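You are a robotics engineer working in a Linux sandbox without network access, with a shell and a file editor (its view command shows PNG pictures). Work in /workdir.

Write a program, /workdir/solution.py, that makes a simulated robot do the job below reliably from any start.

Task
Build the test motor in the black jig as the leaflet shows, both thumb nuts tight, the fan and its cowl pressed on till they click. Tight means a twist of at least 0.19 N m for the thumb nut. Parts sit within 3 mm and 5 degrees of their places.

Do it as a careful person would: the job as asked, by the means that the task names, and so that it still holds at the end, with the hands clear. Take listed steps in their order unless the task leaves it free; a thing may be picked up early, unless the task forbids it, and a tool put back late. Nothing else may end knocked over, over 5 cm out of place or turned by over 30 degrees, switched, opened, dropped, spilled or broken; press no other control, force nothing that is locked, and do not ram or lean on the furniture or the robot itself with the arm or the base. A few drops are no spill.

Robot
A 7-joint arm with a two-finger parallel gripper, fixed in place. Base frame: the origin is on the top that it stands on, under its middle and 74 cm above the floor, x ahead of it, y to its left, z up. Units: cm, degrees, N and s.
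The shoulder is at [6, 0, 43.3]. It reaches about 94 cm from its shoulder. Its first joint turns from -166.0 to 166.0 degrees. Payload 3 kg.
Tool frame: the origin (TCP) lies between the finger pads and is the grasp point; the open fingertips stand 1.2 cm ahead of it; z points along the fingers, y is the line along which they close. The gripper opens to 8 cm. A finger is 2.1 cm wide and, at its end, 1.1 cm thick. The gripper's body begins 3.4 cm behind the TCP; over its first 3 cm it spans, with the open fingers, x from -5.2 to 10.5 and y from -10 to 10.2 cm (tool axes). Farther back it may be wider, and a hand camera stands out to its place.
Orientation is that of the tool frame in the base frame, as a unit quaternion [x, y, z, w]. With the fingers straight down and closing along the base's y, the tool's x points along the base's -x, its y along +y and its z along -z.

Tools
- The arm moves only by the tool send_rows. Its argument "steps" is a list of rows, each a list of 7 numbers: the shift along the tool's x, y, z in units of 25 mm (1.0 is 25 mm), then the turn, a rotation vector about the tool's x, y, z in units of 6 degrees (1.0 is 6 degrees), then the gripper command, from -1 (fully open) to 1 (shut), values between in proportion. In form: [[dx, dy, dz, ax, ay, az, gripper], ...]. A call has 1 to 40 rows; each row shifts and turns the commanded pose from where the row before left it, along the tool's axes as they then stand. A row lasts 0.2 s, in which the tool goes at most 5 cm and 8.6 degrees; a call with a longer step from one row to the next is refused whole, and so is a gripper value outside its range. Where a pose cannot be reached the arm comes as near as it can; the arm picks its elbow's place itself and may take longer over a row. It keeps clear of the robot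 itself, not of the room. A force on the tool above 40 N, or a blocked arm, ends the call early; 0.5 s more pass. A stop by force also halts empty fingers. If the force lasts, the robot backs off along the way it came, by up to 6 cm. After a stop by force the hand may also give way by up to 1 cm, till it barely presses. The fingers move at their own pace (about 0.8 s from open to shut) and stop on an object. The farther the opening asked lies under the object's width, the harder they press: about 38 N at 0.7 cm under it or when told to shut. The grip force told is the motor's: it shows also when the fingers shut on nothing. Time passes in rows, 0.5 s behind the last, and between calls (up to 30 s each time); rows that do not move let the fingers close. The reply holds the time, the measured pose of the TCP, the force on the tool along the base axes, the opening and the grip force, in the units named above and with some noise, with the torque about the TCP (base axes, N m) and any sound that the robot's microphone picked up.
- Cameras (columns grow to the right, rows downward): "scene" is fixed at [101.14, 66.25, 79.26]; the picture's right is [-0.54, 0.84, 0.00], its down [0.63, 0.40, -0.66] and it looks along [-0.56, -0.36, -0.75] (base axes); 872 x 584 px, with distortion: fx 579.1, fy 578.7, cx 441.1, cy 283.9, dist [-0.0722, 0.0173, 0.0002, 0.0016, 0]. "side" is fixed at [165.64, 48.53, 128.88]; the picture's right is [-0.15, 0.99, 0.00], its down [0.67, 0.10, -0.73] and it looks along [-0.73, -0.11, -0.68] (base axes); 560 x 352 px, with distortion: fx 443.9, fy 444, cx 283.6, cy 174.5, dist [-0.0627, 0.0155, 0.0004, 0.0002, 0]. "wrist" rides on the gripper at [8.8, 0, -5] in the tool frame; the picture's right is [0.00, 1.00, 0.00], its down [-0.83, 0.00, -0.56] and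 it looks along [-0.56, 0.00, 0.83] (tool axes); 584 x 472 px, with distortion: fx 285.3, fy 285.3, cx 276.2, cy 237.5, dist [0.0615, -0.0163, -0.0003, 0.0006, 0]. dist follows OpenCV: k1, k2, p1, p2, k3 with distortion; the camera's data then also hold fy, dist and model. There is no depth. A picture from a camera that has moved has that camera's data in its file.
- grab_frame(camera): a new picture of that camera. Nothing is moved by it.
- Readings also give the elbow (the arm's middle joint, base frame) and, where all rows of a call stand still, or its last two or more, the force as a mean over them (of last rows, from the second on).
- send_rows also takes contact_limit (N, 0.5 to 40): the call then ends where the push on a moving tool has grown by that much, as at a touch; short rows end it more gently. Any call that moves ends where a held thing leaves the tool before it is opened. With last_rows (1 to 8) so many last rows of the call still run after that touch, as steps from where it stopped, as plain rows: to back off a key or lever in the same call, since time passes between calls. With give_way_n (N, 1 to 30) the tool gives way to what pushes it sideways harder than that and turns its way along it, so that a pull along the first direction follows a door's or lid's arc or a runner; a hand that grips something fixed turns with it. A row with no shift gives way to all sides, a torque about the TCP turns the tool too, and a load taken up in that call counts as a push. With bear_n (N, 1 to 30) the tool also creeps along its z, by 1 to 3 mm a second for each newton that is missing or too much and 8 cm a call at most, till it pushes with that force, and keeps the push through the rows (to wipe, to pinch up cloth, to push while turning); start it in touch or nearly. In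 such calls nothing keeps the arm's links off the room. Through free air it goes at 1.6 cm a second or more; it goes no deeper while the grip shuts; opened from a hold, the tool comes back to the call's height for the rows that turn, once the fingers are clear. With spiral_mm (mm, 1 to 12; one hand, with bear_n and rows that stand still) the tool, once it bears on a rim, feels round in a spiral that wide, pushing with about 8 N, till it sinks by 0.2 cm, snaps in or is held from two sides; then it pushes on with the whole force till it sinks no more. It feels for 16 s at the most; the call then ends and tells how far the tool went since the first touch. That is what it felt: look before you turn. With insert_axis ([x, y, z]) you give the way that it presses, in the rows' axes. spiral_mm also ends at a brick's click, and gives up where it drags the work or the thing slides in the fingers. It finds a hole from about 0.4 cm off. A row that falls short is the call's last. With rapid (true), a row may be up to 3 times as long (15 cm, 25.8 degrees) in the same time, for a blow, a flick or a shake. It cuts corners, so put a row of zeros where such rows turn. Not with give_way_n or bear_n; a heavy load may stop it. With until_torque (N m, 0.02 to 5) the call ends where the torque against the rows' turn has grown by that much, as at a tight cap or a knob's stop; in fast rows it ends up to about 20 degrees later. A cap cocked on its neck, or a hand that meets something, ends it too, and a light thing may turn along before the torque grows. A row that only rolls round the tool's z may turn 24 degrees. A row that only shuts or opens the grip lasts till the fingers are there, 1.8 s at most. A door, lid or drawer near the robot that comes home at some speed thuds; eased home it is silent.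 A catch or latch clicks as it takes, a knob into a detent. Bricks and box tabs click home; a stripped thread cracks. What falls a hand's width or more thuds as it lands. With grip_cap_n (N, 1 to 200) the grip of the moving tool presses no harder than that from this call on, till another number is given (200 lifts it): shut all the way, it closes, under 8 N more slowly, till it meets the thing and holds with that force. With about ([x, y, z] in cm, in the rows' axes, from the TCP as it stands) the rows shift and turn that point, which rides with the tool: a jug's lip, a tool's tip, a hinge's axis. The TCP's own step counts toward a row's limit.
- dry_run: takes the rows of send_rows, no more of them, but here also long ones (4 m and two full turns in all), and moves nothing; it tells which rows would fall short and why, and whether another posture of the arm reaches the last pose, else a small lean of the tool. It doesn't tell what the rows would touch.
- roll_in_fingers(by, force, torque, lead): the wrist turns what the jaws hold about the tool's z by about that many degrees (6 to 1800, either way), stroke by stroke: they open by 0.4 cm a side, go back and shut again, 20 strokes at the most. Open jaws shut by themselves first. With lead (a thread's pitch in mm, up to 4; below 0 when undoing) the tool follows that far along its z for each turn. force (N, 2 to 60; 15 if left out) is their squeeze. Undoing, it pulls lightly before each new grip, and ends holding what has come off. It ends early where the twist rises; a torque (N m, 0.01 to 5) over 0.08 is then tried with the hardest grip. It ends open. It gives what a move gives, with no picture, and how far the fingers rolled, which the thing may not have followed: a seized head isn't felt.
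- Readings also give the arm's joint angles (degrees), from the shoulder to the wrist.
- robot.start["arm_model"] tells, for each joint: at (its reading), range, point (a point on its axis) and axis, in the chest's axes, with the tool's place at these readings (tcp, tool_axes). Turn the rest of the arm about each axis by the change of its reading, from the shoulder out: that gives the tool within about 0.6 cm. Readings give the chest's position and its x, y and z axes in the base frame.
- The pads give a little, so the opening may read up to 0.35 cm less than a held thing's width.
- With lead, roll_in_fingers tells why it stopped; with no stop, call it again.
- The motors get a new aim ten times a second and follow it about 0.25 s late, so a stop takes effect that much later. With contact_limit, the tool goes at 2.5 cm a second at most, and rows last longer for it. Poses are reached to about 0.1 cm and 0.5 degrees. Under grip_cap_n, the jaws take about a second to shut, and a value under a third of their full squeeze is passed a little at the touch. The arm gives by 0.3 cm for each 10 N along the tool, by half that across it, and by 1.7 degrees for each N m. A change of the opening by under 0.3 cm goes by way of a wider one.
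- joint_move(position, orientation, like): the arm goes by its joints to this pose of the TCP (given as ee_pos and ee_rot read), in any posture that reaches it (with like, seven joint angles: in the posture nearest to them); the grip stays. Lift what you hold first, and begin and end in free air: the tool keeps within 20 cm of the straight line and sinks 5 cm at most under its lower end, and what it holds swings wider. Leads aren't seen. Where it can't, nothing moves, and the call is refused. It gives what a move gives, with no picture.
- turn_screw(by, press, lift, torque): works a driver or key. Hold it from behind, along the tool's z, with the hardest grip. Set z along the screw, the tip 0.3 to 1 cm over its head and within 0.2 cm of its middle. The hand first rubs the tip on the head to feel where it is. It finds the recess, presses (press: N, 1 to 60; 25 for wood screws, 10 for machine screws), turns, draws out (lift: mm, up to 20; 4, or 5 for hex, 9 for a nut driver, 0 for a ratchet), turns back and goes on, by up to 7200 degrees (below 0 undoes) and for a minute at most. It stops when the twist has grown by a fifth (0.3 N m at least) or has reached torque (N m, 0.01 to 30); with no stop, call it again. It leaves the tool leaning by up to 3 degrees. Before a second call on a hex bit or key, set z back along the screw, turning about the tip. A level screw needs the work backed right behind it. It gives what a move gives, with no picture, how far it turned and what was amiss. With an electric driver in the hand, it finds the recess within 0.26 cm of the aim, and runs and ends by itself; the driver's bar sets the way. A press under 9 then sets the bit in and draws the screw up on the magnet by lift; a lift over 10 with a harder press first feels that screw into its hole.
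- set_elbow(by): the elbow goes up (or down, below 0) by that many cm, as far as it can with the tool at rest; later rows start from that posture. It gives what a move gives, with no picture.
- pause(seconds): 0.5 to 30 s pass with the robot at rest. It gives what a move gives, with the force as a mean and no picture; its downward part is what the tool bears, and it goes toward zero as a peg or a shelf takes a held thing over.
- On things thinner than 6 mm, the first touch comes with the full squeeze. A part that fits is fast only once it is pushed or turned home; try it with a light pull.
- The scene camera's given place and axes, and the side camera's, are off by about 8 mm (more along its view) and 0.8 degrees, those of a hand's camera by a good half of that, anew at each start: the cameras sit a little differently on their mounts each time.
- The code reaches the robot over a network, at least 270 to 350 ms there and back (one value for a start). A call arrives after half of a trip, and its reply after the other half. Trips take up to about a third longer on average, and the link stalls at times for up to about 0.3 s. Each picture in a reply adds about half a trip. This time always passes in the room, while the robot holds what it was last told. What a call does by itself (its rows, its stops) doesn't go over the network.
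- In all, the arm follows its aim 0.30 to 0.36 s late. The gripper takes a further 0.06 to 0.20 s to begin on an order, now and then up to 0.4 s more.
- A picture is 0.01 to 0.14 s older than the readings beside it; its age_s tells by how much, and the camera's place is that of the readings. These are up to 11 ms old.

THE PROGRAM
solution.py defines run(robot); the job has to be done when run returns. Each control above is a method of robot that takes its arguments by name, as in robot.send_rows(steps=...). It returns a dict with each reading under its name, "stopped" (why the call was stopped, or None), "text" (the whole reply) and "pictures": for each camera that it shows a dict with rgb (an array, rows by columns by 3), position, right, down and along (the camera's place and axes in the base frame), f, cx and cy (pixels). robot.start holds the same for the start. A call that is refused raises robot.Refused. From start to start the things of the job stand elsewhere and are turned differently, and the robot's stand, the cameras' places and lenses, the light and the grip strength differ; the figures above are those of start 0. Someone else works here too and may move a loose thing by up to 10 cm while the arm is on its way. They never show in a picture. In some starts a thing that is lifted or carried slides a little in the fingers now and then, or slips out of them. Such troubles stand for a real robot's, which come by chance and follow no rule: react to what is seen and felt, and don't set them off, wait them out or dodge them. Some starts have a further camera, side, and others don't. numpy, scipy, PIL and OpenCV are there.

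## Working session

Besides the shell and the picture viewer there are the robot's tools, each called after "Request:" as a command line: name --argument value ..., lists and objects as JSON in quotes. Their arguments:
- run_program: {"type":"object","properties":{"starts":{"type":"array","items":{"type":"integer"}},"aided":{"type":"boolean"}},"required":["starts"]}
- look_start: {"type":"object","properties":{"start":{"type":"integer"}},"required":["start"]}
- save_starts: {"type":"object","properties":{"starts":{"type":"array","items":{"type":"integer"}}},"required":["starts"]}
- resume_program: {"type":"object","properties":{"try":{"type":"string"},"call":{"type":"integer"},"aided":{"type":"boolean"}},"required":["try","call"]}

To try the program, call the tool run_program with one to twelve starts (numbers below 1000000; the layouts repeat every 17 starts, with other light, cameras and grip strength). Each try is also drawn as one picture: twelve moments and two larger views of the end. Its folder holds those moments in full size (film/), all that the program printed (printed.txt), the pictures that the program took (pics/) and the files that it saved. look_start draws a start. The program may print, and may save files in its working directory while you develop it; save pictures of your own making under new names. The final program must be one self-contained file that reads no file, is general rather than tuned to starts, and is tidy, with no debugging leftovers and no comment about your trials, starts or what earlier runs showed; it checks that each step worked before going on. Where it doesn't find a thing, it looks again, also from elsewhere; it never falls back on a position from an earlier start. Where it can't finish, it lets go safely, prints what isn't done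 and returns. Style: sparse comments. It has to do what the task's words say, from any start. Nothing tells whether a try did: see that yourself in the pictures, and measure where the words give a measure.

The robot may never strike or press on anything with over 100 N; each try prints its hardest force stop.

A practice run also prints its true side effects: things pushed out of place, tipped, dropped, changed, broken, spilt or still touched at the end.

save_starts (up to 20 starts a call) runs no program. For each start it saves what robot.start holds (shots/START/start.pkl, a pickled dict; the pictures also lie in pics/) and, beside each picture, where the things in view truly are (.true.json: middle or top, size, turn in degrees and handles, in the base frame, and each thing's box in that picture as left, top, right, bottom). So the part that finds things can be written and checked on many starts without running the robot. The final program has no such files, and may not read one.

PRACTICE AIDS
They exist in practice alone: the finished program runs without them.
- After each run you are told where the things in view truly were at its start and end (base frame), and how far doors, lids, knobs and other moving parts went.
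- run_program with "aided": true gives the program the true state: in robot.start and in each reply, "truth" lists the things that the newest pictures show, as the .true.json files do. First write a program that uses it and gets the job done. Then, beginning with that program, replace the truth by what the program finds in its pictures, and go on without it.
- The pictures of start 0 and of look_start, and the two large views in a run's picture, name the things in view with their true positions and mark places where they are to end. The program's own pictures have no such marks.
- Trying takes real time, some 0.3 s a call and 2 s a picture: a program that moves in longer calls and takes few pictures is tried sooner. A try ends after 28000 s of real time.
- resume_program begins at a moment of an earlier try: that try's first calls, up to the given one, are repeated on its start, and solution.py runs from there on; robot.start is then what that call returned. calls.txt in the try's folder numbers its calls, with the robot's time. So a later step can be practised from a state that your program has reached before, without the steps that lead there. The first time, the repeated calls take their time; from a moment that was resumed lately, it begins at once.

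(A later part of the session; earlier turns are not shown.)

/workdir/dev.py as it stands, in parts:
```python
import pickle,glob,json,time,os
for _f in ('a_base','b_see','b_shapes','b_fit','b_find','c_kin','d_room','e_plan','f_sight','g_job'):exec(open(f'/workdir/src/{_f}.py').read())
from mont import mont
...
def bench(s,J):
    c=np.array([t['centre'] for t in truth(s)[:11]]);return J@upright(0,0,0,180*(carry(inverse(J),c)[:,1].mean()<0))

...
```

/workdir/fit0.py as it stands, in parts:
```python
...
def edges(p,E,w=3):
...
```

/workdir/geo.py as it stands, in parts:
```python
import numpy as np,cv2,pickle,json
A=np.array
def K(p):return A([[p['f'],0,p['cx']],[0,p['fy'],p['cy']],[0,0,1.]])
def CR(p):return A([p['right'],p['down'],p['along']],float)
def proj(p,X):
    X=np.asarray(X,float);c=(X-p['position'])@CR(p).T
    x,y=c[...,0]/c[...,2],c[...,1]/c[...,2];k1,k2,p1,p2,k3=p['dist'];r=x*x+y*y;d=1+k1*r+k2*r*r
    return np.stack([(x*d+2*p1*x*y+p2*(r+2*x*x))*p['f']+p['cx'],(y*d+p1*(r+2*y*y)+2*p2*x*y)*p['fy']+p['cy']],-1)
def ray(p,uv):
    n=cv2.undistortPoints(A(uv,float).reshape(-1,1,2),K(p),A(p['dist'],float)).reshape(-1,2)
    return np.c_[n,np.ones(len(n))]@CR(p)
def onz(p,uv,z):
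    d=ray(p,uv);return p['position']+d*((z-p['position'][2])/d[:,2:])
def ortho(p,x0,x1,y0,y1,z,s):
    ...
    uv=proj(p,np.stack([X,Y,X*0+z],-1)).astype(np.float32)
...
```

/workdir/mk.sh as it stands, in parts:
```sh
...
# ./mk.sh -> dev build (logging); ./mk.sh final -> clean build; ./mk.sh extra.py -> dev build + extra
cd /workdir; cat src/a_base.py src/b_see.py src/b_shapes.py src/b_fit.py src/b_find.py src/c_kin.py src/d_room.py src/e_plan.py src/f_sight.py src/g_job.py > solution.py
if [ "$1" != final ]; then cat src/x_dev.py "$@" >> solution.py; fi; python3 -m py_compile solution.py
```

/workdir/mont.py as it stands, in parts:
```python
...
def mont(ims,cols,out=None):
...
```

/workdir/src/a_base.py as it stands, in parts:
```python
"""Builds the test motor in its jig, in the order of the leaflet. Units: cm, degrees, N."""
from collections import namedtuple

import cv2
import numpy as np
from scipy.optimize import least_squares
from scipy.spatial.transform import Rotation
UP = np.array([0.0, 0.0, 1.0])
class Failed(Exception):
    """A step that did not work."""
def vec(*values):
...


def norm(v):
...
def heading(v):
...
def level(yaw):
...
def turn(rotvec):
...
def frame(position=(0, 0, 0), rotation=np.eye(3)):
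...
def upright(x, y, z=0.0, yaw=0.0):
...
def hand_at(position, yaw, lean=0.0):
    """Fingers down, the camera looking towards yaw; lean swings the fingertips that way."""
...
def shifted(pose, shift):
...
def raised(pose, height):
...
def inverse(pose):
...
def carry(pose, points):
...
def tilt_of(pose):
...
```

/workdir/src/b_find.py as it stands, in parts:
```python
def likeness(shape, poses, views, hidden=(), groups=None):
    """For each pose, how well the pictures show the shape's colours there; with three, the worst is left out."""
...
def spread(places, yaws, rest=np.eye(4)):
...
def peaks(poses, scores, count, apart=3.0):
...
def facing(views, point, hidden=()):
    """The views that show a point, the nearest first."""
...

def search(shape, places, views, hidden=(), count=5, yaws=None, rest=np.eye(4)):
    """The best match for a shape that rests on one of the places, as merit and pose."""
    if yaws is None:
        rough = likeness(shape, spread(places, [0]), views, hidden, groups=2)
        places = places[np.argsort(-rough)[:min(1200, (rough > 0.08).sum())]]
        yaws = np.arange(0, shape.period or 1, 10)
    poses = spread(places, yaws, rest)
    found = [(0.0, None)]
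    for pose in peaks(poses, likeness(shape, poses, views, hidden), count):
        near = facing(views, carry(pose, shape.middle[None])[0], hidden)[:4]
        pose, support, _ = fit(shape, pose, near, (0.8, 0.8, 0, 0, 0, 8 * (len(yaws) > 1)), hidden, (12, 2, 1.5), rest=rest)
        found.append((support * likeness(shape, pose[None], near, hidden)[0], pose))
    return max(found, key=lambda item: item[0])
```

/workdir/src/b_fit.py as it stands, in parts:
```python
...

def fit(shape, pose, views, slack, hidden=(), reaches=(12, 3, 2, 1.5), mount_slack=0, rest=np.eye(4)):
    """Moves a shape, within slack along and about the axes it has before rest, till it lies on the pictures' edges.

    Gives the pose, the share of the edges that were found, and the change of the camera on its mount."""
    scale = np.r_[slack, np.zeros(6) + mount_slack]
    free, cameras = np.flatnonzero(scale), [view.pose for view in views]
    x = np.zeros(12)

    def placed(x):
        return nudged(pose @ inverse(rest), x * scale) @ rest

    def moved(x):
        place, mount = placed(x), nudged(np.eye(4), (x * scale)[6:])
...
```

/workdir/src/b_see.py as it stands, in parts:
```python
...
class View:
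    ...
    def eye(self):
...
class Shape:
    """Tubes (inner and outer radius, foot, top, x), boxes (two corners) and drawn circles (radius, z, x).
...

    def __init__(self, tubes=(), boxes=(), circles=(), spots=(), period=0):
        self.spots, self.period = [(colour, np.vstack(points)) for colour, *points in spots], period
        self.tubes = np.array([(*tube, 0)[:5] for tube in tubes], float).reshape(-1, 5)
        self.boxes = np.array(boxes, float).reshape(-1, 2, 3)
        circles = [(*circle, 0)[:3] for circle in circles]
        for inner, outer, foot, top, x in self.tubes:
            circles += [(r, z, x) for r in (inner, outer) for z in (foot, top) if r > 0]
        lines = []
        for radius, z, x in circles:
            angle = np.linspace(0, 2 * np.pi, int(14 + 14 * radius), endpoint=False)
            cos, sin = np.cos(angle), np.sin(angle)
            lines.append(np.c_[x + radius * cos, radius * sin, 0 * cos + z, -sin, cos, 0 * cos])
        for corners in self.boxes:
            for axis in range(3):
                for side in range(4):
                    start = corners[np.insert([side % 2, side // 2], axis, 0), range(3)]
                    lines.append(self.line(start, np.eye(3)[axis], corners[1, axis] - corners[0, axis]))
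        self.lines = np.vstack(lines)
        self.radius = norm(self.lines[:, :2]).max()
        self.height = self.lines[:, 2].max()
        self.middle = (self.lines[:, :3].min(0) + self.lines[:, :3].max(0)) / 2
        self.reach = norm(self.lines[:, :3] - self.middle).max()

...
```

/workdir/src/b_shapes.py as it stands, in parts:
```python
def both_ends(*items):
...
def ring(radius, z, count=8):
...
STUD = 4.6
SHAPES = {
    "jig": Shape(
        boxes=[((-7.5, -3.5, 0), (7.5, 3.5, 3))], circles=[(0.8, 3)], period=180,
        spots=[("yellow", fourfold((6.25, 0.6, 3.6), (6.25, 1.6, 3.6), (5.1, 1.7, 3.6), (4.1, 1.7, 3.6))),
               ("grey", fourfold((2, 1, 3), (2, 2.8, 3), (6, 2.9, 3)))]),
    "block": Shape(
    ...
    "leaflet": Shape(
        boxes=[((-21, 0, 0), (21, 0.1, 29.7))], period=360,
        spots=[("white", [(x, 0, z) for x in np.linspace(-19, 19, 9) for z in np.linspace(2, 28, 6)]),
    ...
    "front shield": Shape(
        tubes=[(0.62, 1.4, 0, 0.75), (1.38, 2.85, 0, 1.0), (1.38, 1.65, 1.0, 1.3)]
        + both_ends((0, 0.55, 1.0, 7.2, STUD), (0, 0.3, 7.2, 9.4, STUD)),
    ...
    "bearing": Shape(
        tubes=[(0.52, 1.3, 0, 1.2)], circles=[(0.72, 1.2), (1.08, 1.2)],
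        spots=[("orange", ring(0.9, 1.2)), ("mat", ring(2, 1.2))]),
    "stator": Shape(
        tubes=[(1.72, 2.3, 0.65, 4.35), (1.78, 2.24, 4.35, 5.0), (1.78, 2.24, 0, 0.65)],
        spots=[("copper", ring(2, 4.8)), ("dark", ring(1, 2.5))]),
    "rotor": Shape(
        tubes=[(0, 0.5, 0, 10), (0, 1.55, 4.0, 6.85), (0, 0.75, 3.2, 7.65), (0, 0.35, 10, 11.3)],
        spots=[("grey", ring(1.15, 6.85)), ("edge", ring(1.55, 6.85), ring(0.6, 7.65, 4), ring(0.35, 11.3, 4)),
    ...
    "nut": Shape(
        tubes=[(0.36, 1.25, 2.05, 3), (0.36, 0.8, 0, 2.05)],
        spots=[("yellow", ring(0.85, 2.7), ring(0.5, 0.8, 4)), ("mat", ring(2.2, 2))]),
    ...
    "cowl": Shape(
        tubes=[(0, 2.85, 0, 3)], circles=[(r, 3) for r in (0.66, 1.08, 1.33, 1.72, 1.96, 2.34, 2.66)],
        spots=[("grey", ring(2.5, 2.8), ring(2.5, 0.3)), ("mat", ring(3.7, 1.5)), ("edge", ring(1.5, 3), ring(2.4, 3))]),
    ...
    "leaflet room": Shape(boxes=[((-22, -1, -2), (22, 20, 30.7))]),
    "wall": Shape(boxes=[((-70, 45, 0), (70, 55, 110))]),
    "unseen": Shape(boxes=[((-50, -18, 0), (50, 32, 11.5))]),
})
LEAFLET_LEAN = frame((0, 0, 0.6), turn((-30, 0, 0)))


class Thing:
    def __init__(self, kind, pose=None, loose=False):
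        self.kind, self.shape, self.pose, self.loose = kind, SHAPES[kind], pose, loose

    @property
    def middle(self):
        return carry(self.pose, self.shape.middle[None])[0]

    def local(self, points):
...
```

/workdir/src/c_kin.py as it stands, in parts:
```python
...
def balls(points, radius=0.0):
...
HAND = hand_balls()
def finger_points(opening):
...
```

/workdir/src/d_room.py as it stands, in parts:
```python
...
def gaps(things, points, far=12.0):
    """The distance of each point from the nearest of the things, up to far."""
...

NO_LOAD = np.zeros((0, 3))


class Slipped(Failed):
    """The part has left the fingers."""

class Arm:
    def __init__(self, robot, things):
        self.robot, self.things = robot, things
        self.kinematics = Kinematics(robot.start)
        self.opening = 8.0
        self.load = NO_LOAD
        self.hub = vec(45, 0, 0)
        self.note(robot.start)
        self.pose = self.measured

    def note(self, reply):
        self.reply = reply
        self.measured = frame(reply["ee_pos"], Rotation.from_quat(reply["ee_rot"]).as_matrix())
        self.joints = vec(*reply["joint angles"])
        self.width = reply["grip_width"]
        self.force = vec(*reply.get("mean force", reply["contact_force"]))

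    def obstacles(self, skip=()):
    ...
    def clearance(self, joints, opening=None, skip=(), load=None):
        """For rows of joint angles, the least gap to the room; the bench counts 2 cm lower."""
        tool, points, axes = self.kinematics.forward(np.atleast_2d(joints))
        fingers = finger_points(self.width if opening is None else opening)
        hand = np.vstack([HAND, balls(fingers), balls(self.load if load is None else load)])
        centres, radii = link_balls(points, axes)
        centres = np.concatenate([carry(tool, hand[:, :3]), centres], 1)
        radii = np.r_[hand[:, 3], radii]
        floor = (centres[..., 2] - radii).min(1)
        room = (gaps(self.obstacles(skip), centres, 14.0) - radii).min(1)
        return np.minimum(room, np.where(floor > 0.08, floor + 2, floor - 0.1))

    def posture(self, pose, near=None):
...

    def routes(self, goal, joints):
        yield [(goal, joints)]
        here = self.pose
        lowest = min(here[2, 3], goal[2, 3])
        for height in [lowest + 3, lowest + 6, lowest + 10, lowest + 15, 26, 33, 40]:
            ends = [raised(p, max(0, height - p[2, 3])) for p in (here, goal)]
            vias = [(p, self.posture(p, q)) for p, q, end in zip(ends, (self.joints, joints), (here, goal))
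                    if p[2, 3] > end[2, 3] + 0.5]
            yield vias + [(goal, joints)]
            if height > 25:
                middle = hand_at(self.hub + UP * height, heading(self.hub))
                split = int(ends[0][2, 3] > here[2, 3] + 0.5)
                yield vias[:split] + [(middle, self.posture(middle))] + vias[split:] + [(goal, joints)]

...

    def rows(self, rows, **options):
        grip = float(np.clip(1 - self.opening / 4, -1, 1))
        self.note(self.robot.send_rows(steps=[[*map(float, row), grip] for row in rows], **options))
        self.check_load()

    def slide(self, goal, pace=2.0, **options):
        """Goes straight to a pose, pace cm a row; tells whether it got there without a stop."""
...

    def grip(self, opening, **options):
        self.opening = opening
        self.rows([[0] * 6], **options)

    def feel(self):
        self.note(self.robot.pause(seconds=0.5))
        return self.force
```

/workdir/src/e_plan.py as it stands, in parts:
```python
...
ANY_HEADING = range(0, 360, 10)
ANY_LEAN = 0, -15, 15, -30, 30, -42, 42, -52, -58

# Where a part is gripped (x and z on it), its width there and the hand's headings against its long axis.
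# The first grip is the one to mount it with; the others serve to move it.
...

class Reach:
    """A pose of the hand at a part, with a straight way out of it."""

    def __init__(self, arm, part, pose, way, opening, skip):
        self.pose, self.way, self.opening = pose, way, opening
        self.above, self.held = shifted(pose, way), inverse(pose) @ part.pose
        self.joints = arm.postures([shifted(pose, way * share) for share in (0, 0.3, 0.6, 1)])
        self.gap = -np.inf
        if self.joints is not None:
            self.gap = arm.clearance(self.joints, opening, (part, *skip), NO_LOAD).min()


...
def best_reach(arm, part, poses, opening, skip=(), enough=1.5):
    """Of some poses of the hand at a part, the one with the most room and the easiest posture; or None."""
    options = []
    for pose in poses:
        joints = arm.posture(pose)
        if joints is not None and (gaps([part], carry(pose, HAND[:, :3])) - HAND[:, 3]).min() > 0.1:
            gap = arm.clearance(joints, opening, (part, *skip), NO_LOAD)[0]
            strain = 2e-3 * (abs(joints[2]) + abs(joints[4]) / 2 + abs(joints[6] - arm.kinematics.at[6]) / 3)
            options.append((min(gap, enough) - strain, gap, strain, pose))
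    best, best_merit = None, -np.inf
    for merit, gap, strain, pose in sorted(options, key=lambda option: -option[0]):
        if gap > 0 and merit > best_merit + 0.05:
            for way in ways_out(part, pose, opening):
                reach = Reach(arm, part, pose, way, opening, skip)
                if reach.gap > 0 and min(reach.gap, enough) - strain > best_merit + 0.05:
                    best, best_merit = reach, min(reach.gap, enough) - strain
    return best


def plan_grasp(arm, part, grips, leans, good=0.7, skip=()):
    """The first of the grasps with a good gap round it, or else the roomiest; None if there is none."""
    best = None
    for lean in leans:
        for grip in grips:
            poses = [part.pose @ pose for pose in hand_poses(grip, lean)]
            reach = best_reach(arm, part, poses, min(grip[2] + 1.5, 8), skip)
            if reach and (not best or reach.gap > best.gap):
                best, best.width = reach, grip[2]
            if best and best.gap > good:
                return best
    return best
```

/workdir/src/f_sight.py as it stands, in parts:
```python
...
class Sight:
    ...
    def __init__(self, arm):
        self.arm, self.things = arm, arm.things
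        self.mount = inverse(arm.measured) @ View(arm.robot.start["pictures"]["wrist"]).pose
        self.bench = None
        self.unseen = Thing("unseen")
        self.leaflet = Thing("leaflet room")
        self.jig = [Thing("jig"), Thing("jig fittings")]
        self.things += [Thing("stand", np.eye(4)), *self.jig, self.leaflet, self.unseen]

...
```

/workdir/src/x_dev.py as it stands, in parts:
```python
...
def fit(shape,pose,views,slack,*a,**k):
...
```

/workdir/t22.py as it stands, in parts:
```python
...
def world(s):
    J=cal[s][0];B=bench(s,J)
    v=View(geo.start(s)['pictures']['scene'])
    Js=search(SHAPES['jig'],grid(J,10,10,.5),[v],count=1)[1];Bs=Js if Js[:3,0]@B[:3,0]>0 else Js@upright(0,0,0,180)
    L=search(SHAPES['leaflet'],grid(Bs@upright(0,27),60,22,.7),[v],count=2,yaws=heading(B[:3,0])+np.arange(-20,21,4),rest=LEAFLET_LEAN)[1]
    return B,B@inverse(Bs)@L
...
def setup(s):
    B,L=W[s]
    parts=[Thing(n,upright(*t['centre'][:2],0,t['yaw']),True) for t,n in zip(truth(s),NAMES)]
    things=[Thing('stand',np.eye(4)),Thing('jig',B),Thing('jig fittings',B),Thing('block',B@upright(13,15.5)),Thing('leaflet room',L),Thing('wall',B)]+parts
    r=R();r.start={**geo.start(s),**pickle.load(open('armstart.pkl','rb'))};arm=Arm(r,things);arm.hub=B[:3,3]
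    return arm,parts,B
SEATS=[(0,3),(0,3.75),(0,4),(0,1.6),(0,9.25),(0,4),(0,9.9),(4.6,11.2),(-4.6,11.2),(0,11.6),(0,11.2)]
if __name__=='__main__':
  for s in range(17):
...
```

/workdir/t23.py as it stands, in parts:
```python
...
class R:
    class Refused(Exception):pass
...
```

```bash
cd /workdir && cp -r src src_v1 && python3 - <<'E'
def sub(p,*pairs):
    s=open(p).read()
    for a,b in zip(pairs[::2],pairs[1::2]):
        assert s.count(a)==1,(p,a,s.count(a));s=s.replace(a,b)
    open(p,'w').write(s)
open('edit.py','w').write('''def sub(p,*pairs):
    p='/workdir/src/'+p+'.py';s=open(p).read()
    for a,b in zip(pairs[::2],pairs[1::2]):
        assert s.count(a)==1,(p,a,s.count(a));s=s.replace(a,b)
    open(p,'w').write(s)
def between(p,a,b,new):
    p='/workdir/src/'+p+'.py';s=open(p).read();i=s.index(a);j=s.index(b,i) if b else len(s)
    open(p,'w').write(s[:i]+new+s[j:])
''')
from edit import *
sub('a_base','from collections import namedtuple\n','from collections import namedtuple\nfrom copy import copy\nfrom functools import lru_cache\nfrom itertools import product\n')
sub('b_see','''    def __init__(self, tubes=(), boxes=(), circles=(), spots=(), period=0):
        self.spots, self.period = [(colour, np.vstack(points)) for colour, *points in spots], period
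''','''    def __init__(self, tubes=(), boxes=(), circles=(), spots=(), period=0, rest=np.eye(4)):
        self.spots = [(colour, np.vstack(points)) for colour, *points in spots]
        self.period, self.rest = period, rest
''')
sub('b_shapes',
'boxes=[((-21, 0, 0), (21, 0.1, 29.7))], period=360,','boxes=[((-21, 0, 0), (21, 0.1, 29.7))], period=360, rest=frame((0, 0, 0.6), turn((-30, 0, 0))),',
'LEAFLET_LEAN = frame((0, 0, 0.6), turn((-30, 0, 0)))\n','''
# How a dropped part may lie, as rotation vectors, and the colour that it shows then.
TUMBLES = {
    "front shield": ("pale", (107, 0, 0), (0, 95, 0)),
    "bearing": ("edge", (0, 90, 0)),
    "stator": ("grey", (0, 90, 0)),
    "rotor": ("grey", (0, 90, 0)),
    "housing": ("blue", (0, 90, 0)),
    "rear shield": ("pale", (0, 180, 0)),
    "nut": ("yellow", (0, 78, 0), (0, 180, 0)),
    "fan": ("grey", (0, 130, 0), (0, 180, 0)),
    "cowl": ("grey", (0, 90, 0), (0, 180, 0)),
}


def tumbled(shape, colour, rotation):
    """The shape as it shows when it lies turned."""
    look = copy(shape)
    points = (shape.lines[:, :3] - shape.middle) @ turn(rotation).T
    depth = -points[:, 2].min()
    look.rest = frame(UP * depth - turn(rotation) @ shape.middle, turn(rotation))
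    look.period = shape.period if abs(turn(rotation)[2, 2]) > 0.999 else 360
    sides = ring(1, 0)
    tight = sides * ((points @ sides.T).max(0) + 0.9)[:, None]
    wide = sides * (norm(points[:, :2]).max() + 0.9)
    body = np.vstack([ring(max((inner + outer) / 2, 0.3), z) + (x, 0, 0) for inner, outer, foot, top, x in shape.tubes
                      for z in np.linspace(foot, top, int((top - foot) / 1.5) + 3)[1:-1]])
    core = body[np.argsort(norm(body - shape.middle))[:12]]
    look.spots = [(colour, core), ("mat", wide @ turn(rotation) + shape.middle),
                  (colour, body), ("mat", tight @ turn(rotation) + shape.middle)]
    return look


LOOKS = {kind: [SHAPES[kind]] + [tumbled(SHAPES[kind], colour, rotation) for rotation in rotations]
         for kind, (colour, *rotations) in TUMBLES.items()}
''',
'(1.38, 2.85, 0, 1.0), (1.38, 1.65, 1.0, 1.3)]','(1.4, 2.84, 0, 1.0), (1.4, 1.6, 1.0, 1.25)]',
'tubes=[(0.52, 1.3, 0, 1.2)], circles=[(0.72, 1.2), (1.08, 1.2)],','tubes=[(0.58, 1.27, 0.03, 1.18)], circles=[(0.78, 1.2), (1.08, 1.2)],',
'tubes=[(1.72, 2.3, 0.65, 4.35), (1.78, 2.24, 4.35, 5.0), (1.78, 2.24, 0, 0.65)],','tubes=[(1.78, 2.28, 0.6, 4.38), (1.8, 2.2, 4.38, 4.96), (1.8, 2.15, 0.04, 0.6)],',
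'(0, 1.55, 4.0, 6.85), (0, 0.75, 3.2, 7.65), (0, 0.35, 10, 11.3)],','(0, 1.54, 4.0, 6.8), (0, 0.74, 3.2, 7.62), (0, 0.33, 10, 11.22)],',
'tubes=[(0.36, 1.25, 2.05, 3), (0.36, 0.8, 0, 2.05)],','tubes=[(0.37, 1.22, 2.06, 2.97), (0.37, 0.8, 0, 2.06)],',
'(0, 2.85, 0, 3)], circles=[(r, 3) for r in (0.66, 1.08, 1.33, 1.72, 1.96, 2.34, 2.66)]','(0, 2.85, 0, 2.96)], circles=[(r, 3) for r in (0.66, 1.06, 1.32, 1.68, 1.95, 2.3)]',
'''    "wall": Shape''','''    "motor": Shape(tubes=[(0, 2.9, 3, 13)] + both_ends((0, 1.25, 3, 14.2, STUD))),
    "wall": Shape''',
'''        self.kind, self.shape, self.pose, self.loose = kind, SHAPES[kind], pose, loose
''','''        self.kind, self.shape, self.pose, self.loose = kind, SHAPES[kind], pose, loose

    @property
    def standing(self):
        return tilt_of(self.pose) < 10
''')
sub('b_fit','mount_slack=0, rest=np.eye(4)):\n    """Moves a shape, within slack along and about the axes it has before rest, till it lies on the pictures\' edges.',
'mount_slack=0, rest=None):\n    """Moves a shape, within slack along and about the axes it has before rest, till it lies on the pictures\' edges.',
'    scale = np.r_[slack,','    rest = shape.rest if rest is None else rest\n    scale = np.r_[slack,')
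between('b_find','def search(',None,'''def search(shape, places, views, hidden=(), count=5, yaws=None):
    """The best match for a shape that rests on one of the places, as merit and pose."""
    if yaws is None:
        rough = likeness(shape, spread(places, [0], shape.rest), views, hidden, groups=2)
        places = places[np.argsort(-rough)[:min(1200, (rough > 0.08).sum())]]
        yaws = np.arange(0, shape.period or 1, 10)
    poses = spread(places, yaws, shape.rest)
    found = [(0.0, None)]
    for pose in peaks(poses, likeness(shape, poses, views, hidden), count):
        near = facing(views, carry(pose, shape.middle[None])[0], hidden)[:4]
        pose, support, _ = fit(shape, pose, near, (0.8, 0.8, 0, 0, 0, 8 * (len(yaws) > 1)), hidden, (12, 2, 1.5))
        found.append((support * likeness(shape, pose[None], near, hidden)[0], pose))
    return max(found, key=lambda item: item[0])
''')

# ---- moving
sub('d_room','        self.hub = vec(45, 0, 0)\n','        self.bench = None\n        self.trail = []\n',
'''        self.reply = reply
''','''        self.reply = reply
        self.clicked |= "snap" in reply.get("heard", "") or "click" in reply.get("heard", "")
''','        self.note(robot.start)\n','        self.clicked = False\n        self.note(robot.start)\n',
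'''class Arm:''','''class Refused(Failed):
    """The arm would not make a move."""


class Arm:''',
'''        """For rows of joint angles, the least gap to the room; the bench counts 2 cm lower."""
''','''        """For rows of joint angles, the least gap to the room or, for a load, to the bench's edge; its top counts less."""
        load = self.load if load is None else load
''','balls(self.load if load is None else load)])','balls(load)])',
'''        return np.minimum(room, np.where''','''        if len(load):
            room = np.minimum(room, inside_bench(self.bench, carry(tool, load.mean(0)[None])[:, 0]) / 2)
        return np.minimum(room, np.where''',
'''NO_LOAD = np''','''def inside_bench(bench, points):
    """How far points lie from the bench's front edge, or from where the mat ends."""
    along, across = np.moveaxis(carry(inverse(bench), points)[..., :2], -1, 0)
    return np.minimum(across + 17.5, 58 - abs(along))


NO_LOAD = np''')
between('d_room','    def routes(','    def rows(','''    def waypoints(self, pose, joints):
        """A pose, and others above it, farther from the arm's column and over the jig, with their postures."""
        outwards = level(heading(pose[:3, 3] - self.kinematics.shoulder))
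        vias = [shifted(pose, UP * up + outwards * out) for up in (0.5, 3, 6, 10, 15, 22, 30) for out in (0, 7, 15)]
        vias += [hand_at(self.bench[:3, 3] + UP * height, heading(self.bench[:3, 3])) for height in (28, 40)]
        stops = [(via, self.posture(via, joints)) for via in vias[1:]]
        return [(pose, joints)] + [(via, q) for via, q in stops if q is not None and q[3] < MOST_FOLDED]

    def route(self, goal, joints, barred):
        """The shortest and lowest way to a pose that keeps clear of the room, as poses with their postures."""
        enough = min(2.0, self.clearance([self.joints, joints]).min() - 0.15)

        @lru_cache(None)
        def leg(first, second):
            if second in barred and first == tuple(self.joints):
                return -np.inf
            return self.clearance(np.linspace(first, second, int(abs(vec(*second) - first).max() / 2) + 2)).min()

        def cost(route):
            postures = np.array([self.joints] + [q for _, q in route])
            return norm(np.diff(postures, axis=0)).sum() / 10 + len(route) + max(pose[2, 3] for pose, _ in route) / 3

        def routes():
            yield [(goal, joints)]
            firsts, lasts = self.waypoints(self.pose, self.joints), self.waypoints(goal, joints)
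            yield from sorted(([first] * (first is not firsts[0]) + [last] * (last is not lasts[0]) + [lasts[0]]
                               for first, last in product(firsts, lasts)), key=cost)

        best, best_gap = None, min(enough, 0.3)
        for route in routes():
            stops = [tuple(self.joints)] + [tuple(q) for _, q in route]
            legs = list(zip(stops, stops[1:]))
            if all(leg(*ends) >= best_gap for ends in legs[::2] + legs[1::2]):
                best, best_gap = route, min(leg(*ends) for ends in legs) + 0.1
                if best_gap > enough:
                    break
        if best is None:
            raise Failed("there is no clear way for the arm")
        return best

    def travel(self, goal, joints=None):
        """Goes through free air to a pose."""
        joints = self.posture(goal) if joints is None else joints
        if joints is None:
            raise Failed("a pose is out of reach")
        barred = []
        while True:
            try:
                for pose, q in self.route(goal, joints, barred):
                    self.jump(pose, q)
                return
            except Refused:
                barred.append(tuple(q))
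                if len(barred) > 5:
                    raise

    def rise(self):
        """Lifts the hand over all parts."""
        lowest = carry(self.pose, np.vstack([HAND[:, :3], finger_points(8), self.load]))[:, 2].min()
        if lowest < 13:
            stops = self.waypoints(raised(self.pose, 13 - lowest), self.joints)[1:]
            self.travel(*min(stops, key=lambda stop: norm(stop[1] - self.joints) + 99 * (self.clearance(stop[1])[0] < 2)))

    def jump(self, pose, joints=None):
        """One move by the joints, which ends more exactly than rows do; a short one may go by rows instead."""
        joints = self.joints if joints is None else joints
        try:
            self.note(self.robot.joint_move(position=pose[:3, 3].tolist(), like=joints.tolist(),
                                            orientation=Rotation.from_matrix(pose[:3, :3]).as_quat().tolist()))
            self.pose = self.measured if self.reply["stopped"] else pose
            self.check_load()
        except self.robot.Refused as refusal:
            if abs(joints - self.joints).max() > 25 or norm(pose[:3, 3] - self.pose[:3, 3]) > 9:
                raise Refused(f"a move was refused: {refusal}")
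            self.slide(pose, 1.0, contact_limit=8)
        if self.reply["stopped"]:
            raise Failed(f"a move was stopped: {self.reply['stopped']}")

    def check_load(self):
        self.trail = self.trail[-1:] + [self.measured[:3, 3]]
        if len(self.load) and self.width < 0.3:
            self.pose = self.measured
            raise Slipped("the part slipped out of the fingers")

''')
sub('d_room','NO_LOAD = np.zeros((0, 3))\n','NO_LOAD = np.zeros((0, 3))\nMOST_FOLDED = 167\n',
'''    def grip(self''','''    def lower(self, height, pace, limit):
        """Goes straight down to a height, or till it pushes with the limit; gives how far above that it ended."""
        self.slide(raised(self.pose, height - self.pose[2, 3]), pace, contact_limit=limit)
        return self.measured[2, 3] - height

    def grip(self''')
between('d_room','\n    def feel(',None,'')

# ---- planning
between('e_plan','# Where a part is gripped','class Reach','''RIGHTING_LEANS = -52, -58, -42, 30, 42, -30, 15, -15

# Where a part is gripped (x and z on it), its width there and the hand's headings against its long axis.
# The first grip is the one to mount it with; the others serve to move it.
Grip = namedtuple("Grip", "x z width headings")
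EAR_GRIP = Grip(4.3, 1.4, 2.4, (0, 180))
GRIPS = {
    "front shield": [Grip(STUD, 7.1, 1.1, (90, 270)), Grip(STUD, 7.1, 1.1, (0, 45, 65, 115, 135, 180, 225, 245, 295, 315))],
    "bearing": [Grip(0, 1.45, 2.6, ANY_HEADING)],
    "stator": [Grip(0, 5.0, 4.6, ANY_HEADING)],
    "rotor": [Grip(0, 9.4, 1.0, ANY_HEADING)],
    "housing": [Grip(0, 6.5, 5.6, ANY_HEADING)],
    "rear shield": [Grip(0, 1.6, 5.7, (0, 180)), Grip(0, 1.6, 5.7, (20, 38, 142, 160, 200, 218, 322, 340)), EAR_GRIP],
    "nut": [Grip(0, 2.7, 2.5, ANY_HEADING)],
    "fan": [Grip(0, 2.25, 1.6, ANY_HEADING)],
    "cowl": [Grip(0, 2.3, 5.7, ANY_HEADING)],
}
RIGHTING_GRIPS = {
    **GRIPS,
    "bearing": [Grip(0, 0.9, 2.6, ANY_HEADING)],
    "stator": [Grip(0, 4.0, 4.6, ANY_HEADING)],
    "housing": [Grip(0, 5.6, 5.6, ANY_HEADING)],
    "rear shield": [EAR_GRIP],
    "fan": [Grip(0, 0.6, 4.2, ANY_HEADING)],
}


def hand_poses(part, grip, lean):
    """Poses of the hand at a part with level jaws; at a lying part, those that come from its top end."""
    sin, cos = abs(np.sin(np.radians(lean))), np.cos(np.radians(lean))
    lowest = 1.2 * cos + 1.05 * sin + (0.35 if part.kind == "bearing" and lean else 0.22)
    back = -np.sign(lean) * max(1.2 * sin - 1.05 * cos, 0)
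    poses = []
    for end, angle in product({grip.x, -grip.x}, grip.headings):
        point, jaws = carry(part.pose, vec((end, 0, grip.z)))[0], part.pose[:3, :3] @ level(angle + 90)
        yaw = heading(jaws) - 90
        pose = hand_at(vec(*point[:2], max(point[2], lowest)) + back * level(yaw), yaw, lean)
        inwards = grip is not EAR_GRIP or pose[:2, 2] @ (part.middle - point)[:2] > -0.1
        if abs(jaws[2]) < 0.12 and inwards and pose[:2, 2] @ part.pose[:2, 2] < 0.1:
            poses.append(pose)
    return poses


''')
sub('e_plan','ANY_LEAN = 0, -15, 15, -30, 30, -42, 42, -52, -58\n\n','ANY_LEAN = 0, -15, 15, -30, 30, -42, 42, -52, -58\n',
'''                if reach.gap > 0 and min(reach.gap, enough) - strain > best_merit + 0.05:
                    best, best_merit = reach, min(reach.gap, enough) - strain
''','''                merit = min(reach.gap, enough) - strain - 0.03 * norm(way[:2])
                if reach.gap > 0 and merit > best_merit + 0.05:
                    best, best_merit = reach, merit
''',
'''            poses = [part.pose @ pose for pose in hand_poses(grip, lean)]
            reach = best_reach(arm, part, poses, min(grip[2] + 1.5, 8), skip)
''','''            reach = best_reach(arm, part, hand_poses(part, grip, lean), min(grip.width + 1.5, 8), skip)
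''','reach, grip[2]','reach, grip.width')
open('src/e_plan.py','a').write('''

def any_grasp(part):
    """The grips and leans that serve to move a part as it is now."""
    return (GRIPS[part.kind], ANY_LEAN) if part.standing else (RIGHTING_GRIPS[part.kind], RIGHTING_LEANS)


def room(reach):
    return reach.gap if reach else 0.0


Sweep = namedtuple("Sweep", "merit poses joints end")


def plan_sweep(arm, part, rake, held):
    """The best way to push a part into the open with the far ear of the rear shield, held so; or None."""
    load = carry(held, rake.shape.lines[::3, :3])
    far = np.sign(inverse(held)[0, 3]) * -STUD
    others = arm.obstacles((part, rake))
    lengths = np.arange(0, 21.0)
    sweeps = []
    for yaw, side in product(range(0, 360, 10), (-1, 1)):
        push, back = level(yaw + 90) * side, level(yaw) * -np.sign(far)
        places = part.middle * (1, 1, 0) + lengths[:, None] * push
        radius = norm((carry(part.pose, part.shape.lines[:, :3]) - places[0])[:, :2]).max()
        start = raised(upright(*places[0], yaw) @ upright(0.95 * -far, -side * (1.9 + radius)), 0.2) @ inverse(held)
        way_in = [shifted(start, back * distance) for distance in (9, 6, 3, 0)]
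        joints = arm.postures(way_in)
        if joints is None or arm.clearance(joints, EAR_GRIP.width, (rake,), load).min() < 0.25:
            continue
        clear = np.minimum(gaps(others, places + UP), inside_bench(arm.bench, places) - 2) - radius
        openness = np.minimum(gaps(others, places + 8 * UP), gaps(others, places + UP) - radius + 1).clip(max=5)
        q, gap = joints[-1], arm.clearance(joints, EAR_GRIP.width, (part, rake), load).min()
        for length, place, spare, merit in list(zip(lengths, places, clear, openness))[1:]:
            end = shifted(start, push * (length + 0.7))
            q = arm.posture(end, q)
            if q is None or spare < min(clear[0], 0.4):
                break
            gap = min(gap, arm.clearance(q, EAR_GRIP.width, (part, rake), load)[0])
            if gap < 0.25:
                break
            if length > 2:
                poses = [way_in[0], start, end, shifted(end, -push), shifted(end, 0.8 * UP - push)]
                sweeps.append(Sweep(merit + 2 * min(gap, 0.8) - 0.08 * length, poses, joints[0], place))
    here, best = part.pose, None
    for sweep in sorted(sweeps, key=lambda sweep: -sweep.merit)[:12]:
        part.pose = shifted(here, sweep.end - carry(here, part.shape.middle[None])[0] * (1, 1, 0))
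        sweep = sweep._replace(merit=sweep.merit + 10 * min(room(plan_grasp(arm, part, *any_grasp(part), skip=(rake,))), 0.7))
        best = max(best or sweep, sweep, key=lambda sweep: sweep.merit)
        if best.merit > 10:
            break
    part.pose = here
    return best
''')
E
sed -i 's/,rest=LEAFLET_LEAN)/)/; s/arm.hub=B\[:3,3\]/arm.bench=B/' t22.py
cat > t26.py <<'E'
from t22 import *
for s,i in((0,None),(5,9),(8,None),(11,9),(12,9),(14,9)):
    arm,parts,B=setup(s);rake=parts[6]
    p=min(parts,key=lambda p:gaps(arm.things[:1],p.middle[None]*(1,1,0)+8*UP)[0]) if i is None else parts[i]
    print(s,p.kind,p.pose[:2,3],'bench',heading(B[:3,0]),'inside',inside_bench(B,p.middle))
    for lean in(-52,-42,30,15,0):
        t0=time.time();held=inverse(hand_poses(rake,EAR_GRIP,lean)[0])@rake.pose
        w=plan_sweep(arm,p,rake,held)
        print('  ',lean,w and (round(w.merit,1),w.poses[0][:3,3].round(1),w.poses[1][:3,3].round(1),w.end.round(1),w.joints.round()),'%.0fs'%(time.time()-t0))
E
python3 t26.py
```

```text
0 bearing [14.6  2.9] bench 44.99631768175213 inside [15.211]
   -52 (np.float64(12.1), array([28.6, -8.8,  2. ]), array([20.8, -4.3,  2. ]), array([19.6, 11.6,  0. ]), array([-25.,  44.,   1., 137.,   5.,  50.,   0.])) 4s
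   -42 (np.float64(12.1), array([28.3, -8.7,  2. ]), array([20.5, -4.2,  2. ]), array([19.6, 11.6,  0. ]), array([-25.,  40.,   1., 145.,   6.,  37.,   0.])) 3s
   30 (np.float64(10.9), array([32.6,  3. ,  2. ]), array([23.7,  4.5,  2. ]), array([ 11.1, -16.8,   0. ]), array([  -0.,   37.,    4.,  150.,   11.,   23., -178.])) 11s
   15 (np.float64(9.2), array([31.5,  9.1,  1.9]), array([22.6,  7.5,  1.9]), array([ 17. , -10.9,   0. ]), array([  14.,   38.,    3.,  157.,   -1.,   -0., -172.])) 21s
   0 None 0s
5 fan [ 5.6 15.1] bench -135.00071359857836 inside [6.797]
   -52 None 2s
   -42 None 2s
   30 None 1s
   15 None 1s
   0 None 0s
8 nut [12.4 11.4] bench 179.88027805177666 inside [12.168]
   -52 (np.float64(11.9), array([24.2, 25.3,  2. ]), array([17.3, 19.6,  2. ]), array([20.1,  2.2,  0. ]), array([ 49.,  47.,   1., 126.,   9.,  59.,   2.])) 3s
   -42 (np.float64(11.6), array([23.9, 25.2,  2. ]), array([17. , 19.4,  2. ]), array([20.1,  2.2,  0. ]), array([ 50.,  42.,   1., 134.,   9.,  45.,   2.])) 2s
   30 (np.float64(11.4), array([26.1, 22.9,  2. ]), array([18.3, 18.4,  2. ]), array([19.9, -1.6,  0. ]), array([  42.,   38.,    4.,  144.,   12.,   27., -176.])) 3s
   15 (np.float64(7.4), array([27.9, 20.4,  1.9]), array([19.5, 17.3,  1.9]), array([15.1,  3.9,  0. ]), array([  31.,   38.,    7.,  154.,   -2.,    3., -162.])) 21s
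   0 None 1s
11 fan [10.9 11.9] bench 135.1668333803572 inside [17.285]
   -52 (np.float64(-0.6), array([22.1, 26.5,  2. ]), array([15.2, 20.7,  2. ]), array([12.8,  9.6,  0. ]), array([ 51.,  47.,   2., 126.,  10.,  58.,   4.])) 5s
   -42 None 2s
   30 (np.float64(-1.0), array([26.1, 21.7,  2. ]), array([17.7, 18.6,  2. ]), array([11.9,  9.1,  0. ]), array([  38.,   38.,    5.,  146.,   19.,   26., -176.])) 3s
   15 None 1s
   0 None 0s
12 fan [ 9.  18.2] bench 179.99231724948746 inside [16.996]
   -52 (np.float64(12.7), array([26.6, 23.7,  2. ]), array([18.8, 19.2,  2. ]), array([ 4. , 26.9,  0. ]), array([ 41.,  47.,   2., 126.,  10.,  59.,   4.])) 4s
   -42 (np.float64(12.7), array([ 8.1, 36.3,  2. ]), array([ 6.6, 27.5,  2. ]), array([19.8, 16.3,  0. ]), array([ 84.,  46.,   1., 124.,   3.,  53.,   2.])) 4s
   30 (np.float64(12.7), array([ 8.1, 36.3,  2. ]), array([ 6.6, 27.4,  2. ]), array([19.8, 16.3,  0. ]), array([  85.,   41.,    1.,  133.,    4.,   36., -178.])) 3s
   15 (np.float64(12.5), array([ 5. , 35.9,  1.9]), array([ 5. , 26.9,  1.9]), array([20. , 18.2,  0. ]), array([  91.,   39.,    0.,  144.,    1.,   12., -180.])) 3s
   0 None 1s
14 fan [12.3 17. ] bench 179.95317292430946 inside [20.306]
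   -52 (np.float64(13.0), array([11.5, 35.4,  2. ]), array([ 9.9, 26.5,  2. ]), array([20.2, 15.6,  0. ]), array([ 80.,  50.,   0., 116.,   0.,  66.,   0.])) 3s
   -42 (np.float64(13.0), array([11.4, 35.1,  2. ]), array([ 9.9, 26.3,  2. ]), array([20.2, 15.6,  0. ]), array([ 80.,  45.,   0., 125.,   0.,  52.,   0.])) 3s
   30 (np.float64(13.0), array([14.6, 35. ,  2. ]), array([11.5, 26.5,  2. ]), array([19.8, 14.3,  0. ]), array([  74.,   41.,    1.,  134.,    3.,   35., -178.])) 3s
   15 (np.float64(12.4), array([30.4, 16.1,  1.9]), array([21.5, 14.6,  1.9]), array([10.6, 26.8,  0. ]), array([  21.,   38.,    7.,  155.,   -1.,    2., -162.])) 2s
   0 None 1s
```

```bash
cd /workdir && cat > t27.py <<'E'
from t22 import *
def topmap(arm,B,c=(15,15),R=35,n=640):
    g=np.linspace(R,-R,n);X,Y=np.meshgrid(g+c[0],g+c[1],indexing='ij');P=np.stack([X,Y,0*X],-1)
    im=np.full((n,n,3),255,np.uint8);im[inside_bench(B,P)<0]=(200,200,255)
    for z,col in((20,(235,235,200)),(8.5,(190,190,190)),(3,(120,120,120)),(.1,(0,0,0))):im[gaps(arm.obstacles(),P+z*UP,1.)<=0]=col
    for t in arm.obstacles():
        if t.loose:cv2.putText(im,t.kind,(int((c[1]+R-t.pose[1,3])*n/2/R),int((c[0]+R-t.pose[0,3])*n/2/R)),0,.5,(0,0,255),1)
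    return im
if __name__=='__main__':
    mont([topmap(*setup(s)[::2]) for s in(5,11)],2,'v/a.png')
E
python3 t27.py
```

```text
(no output)
```

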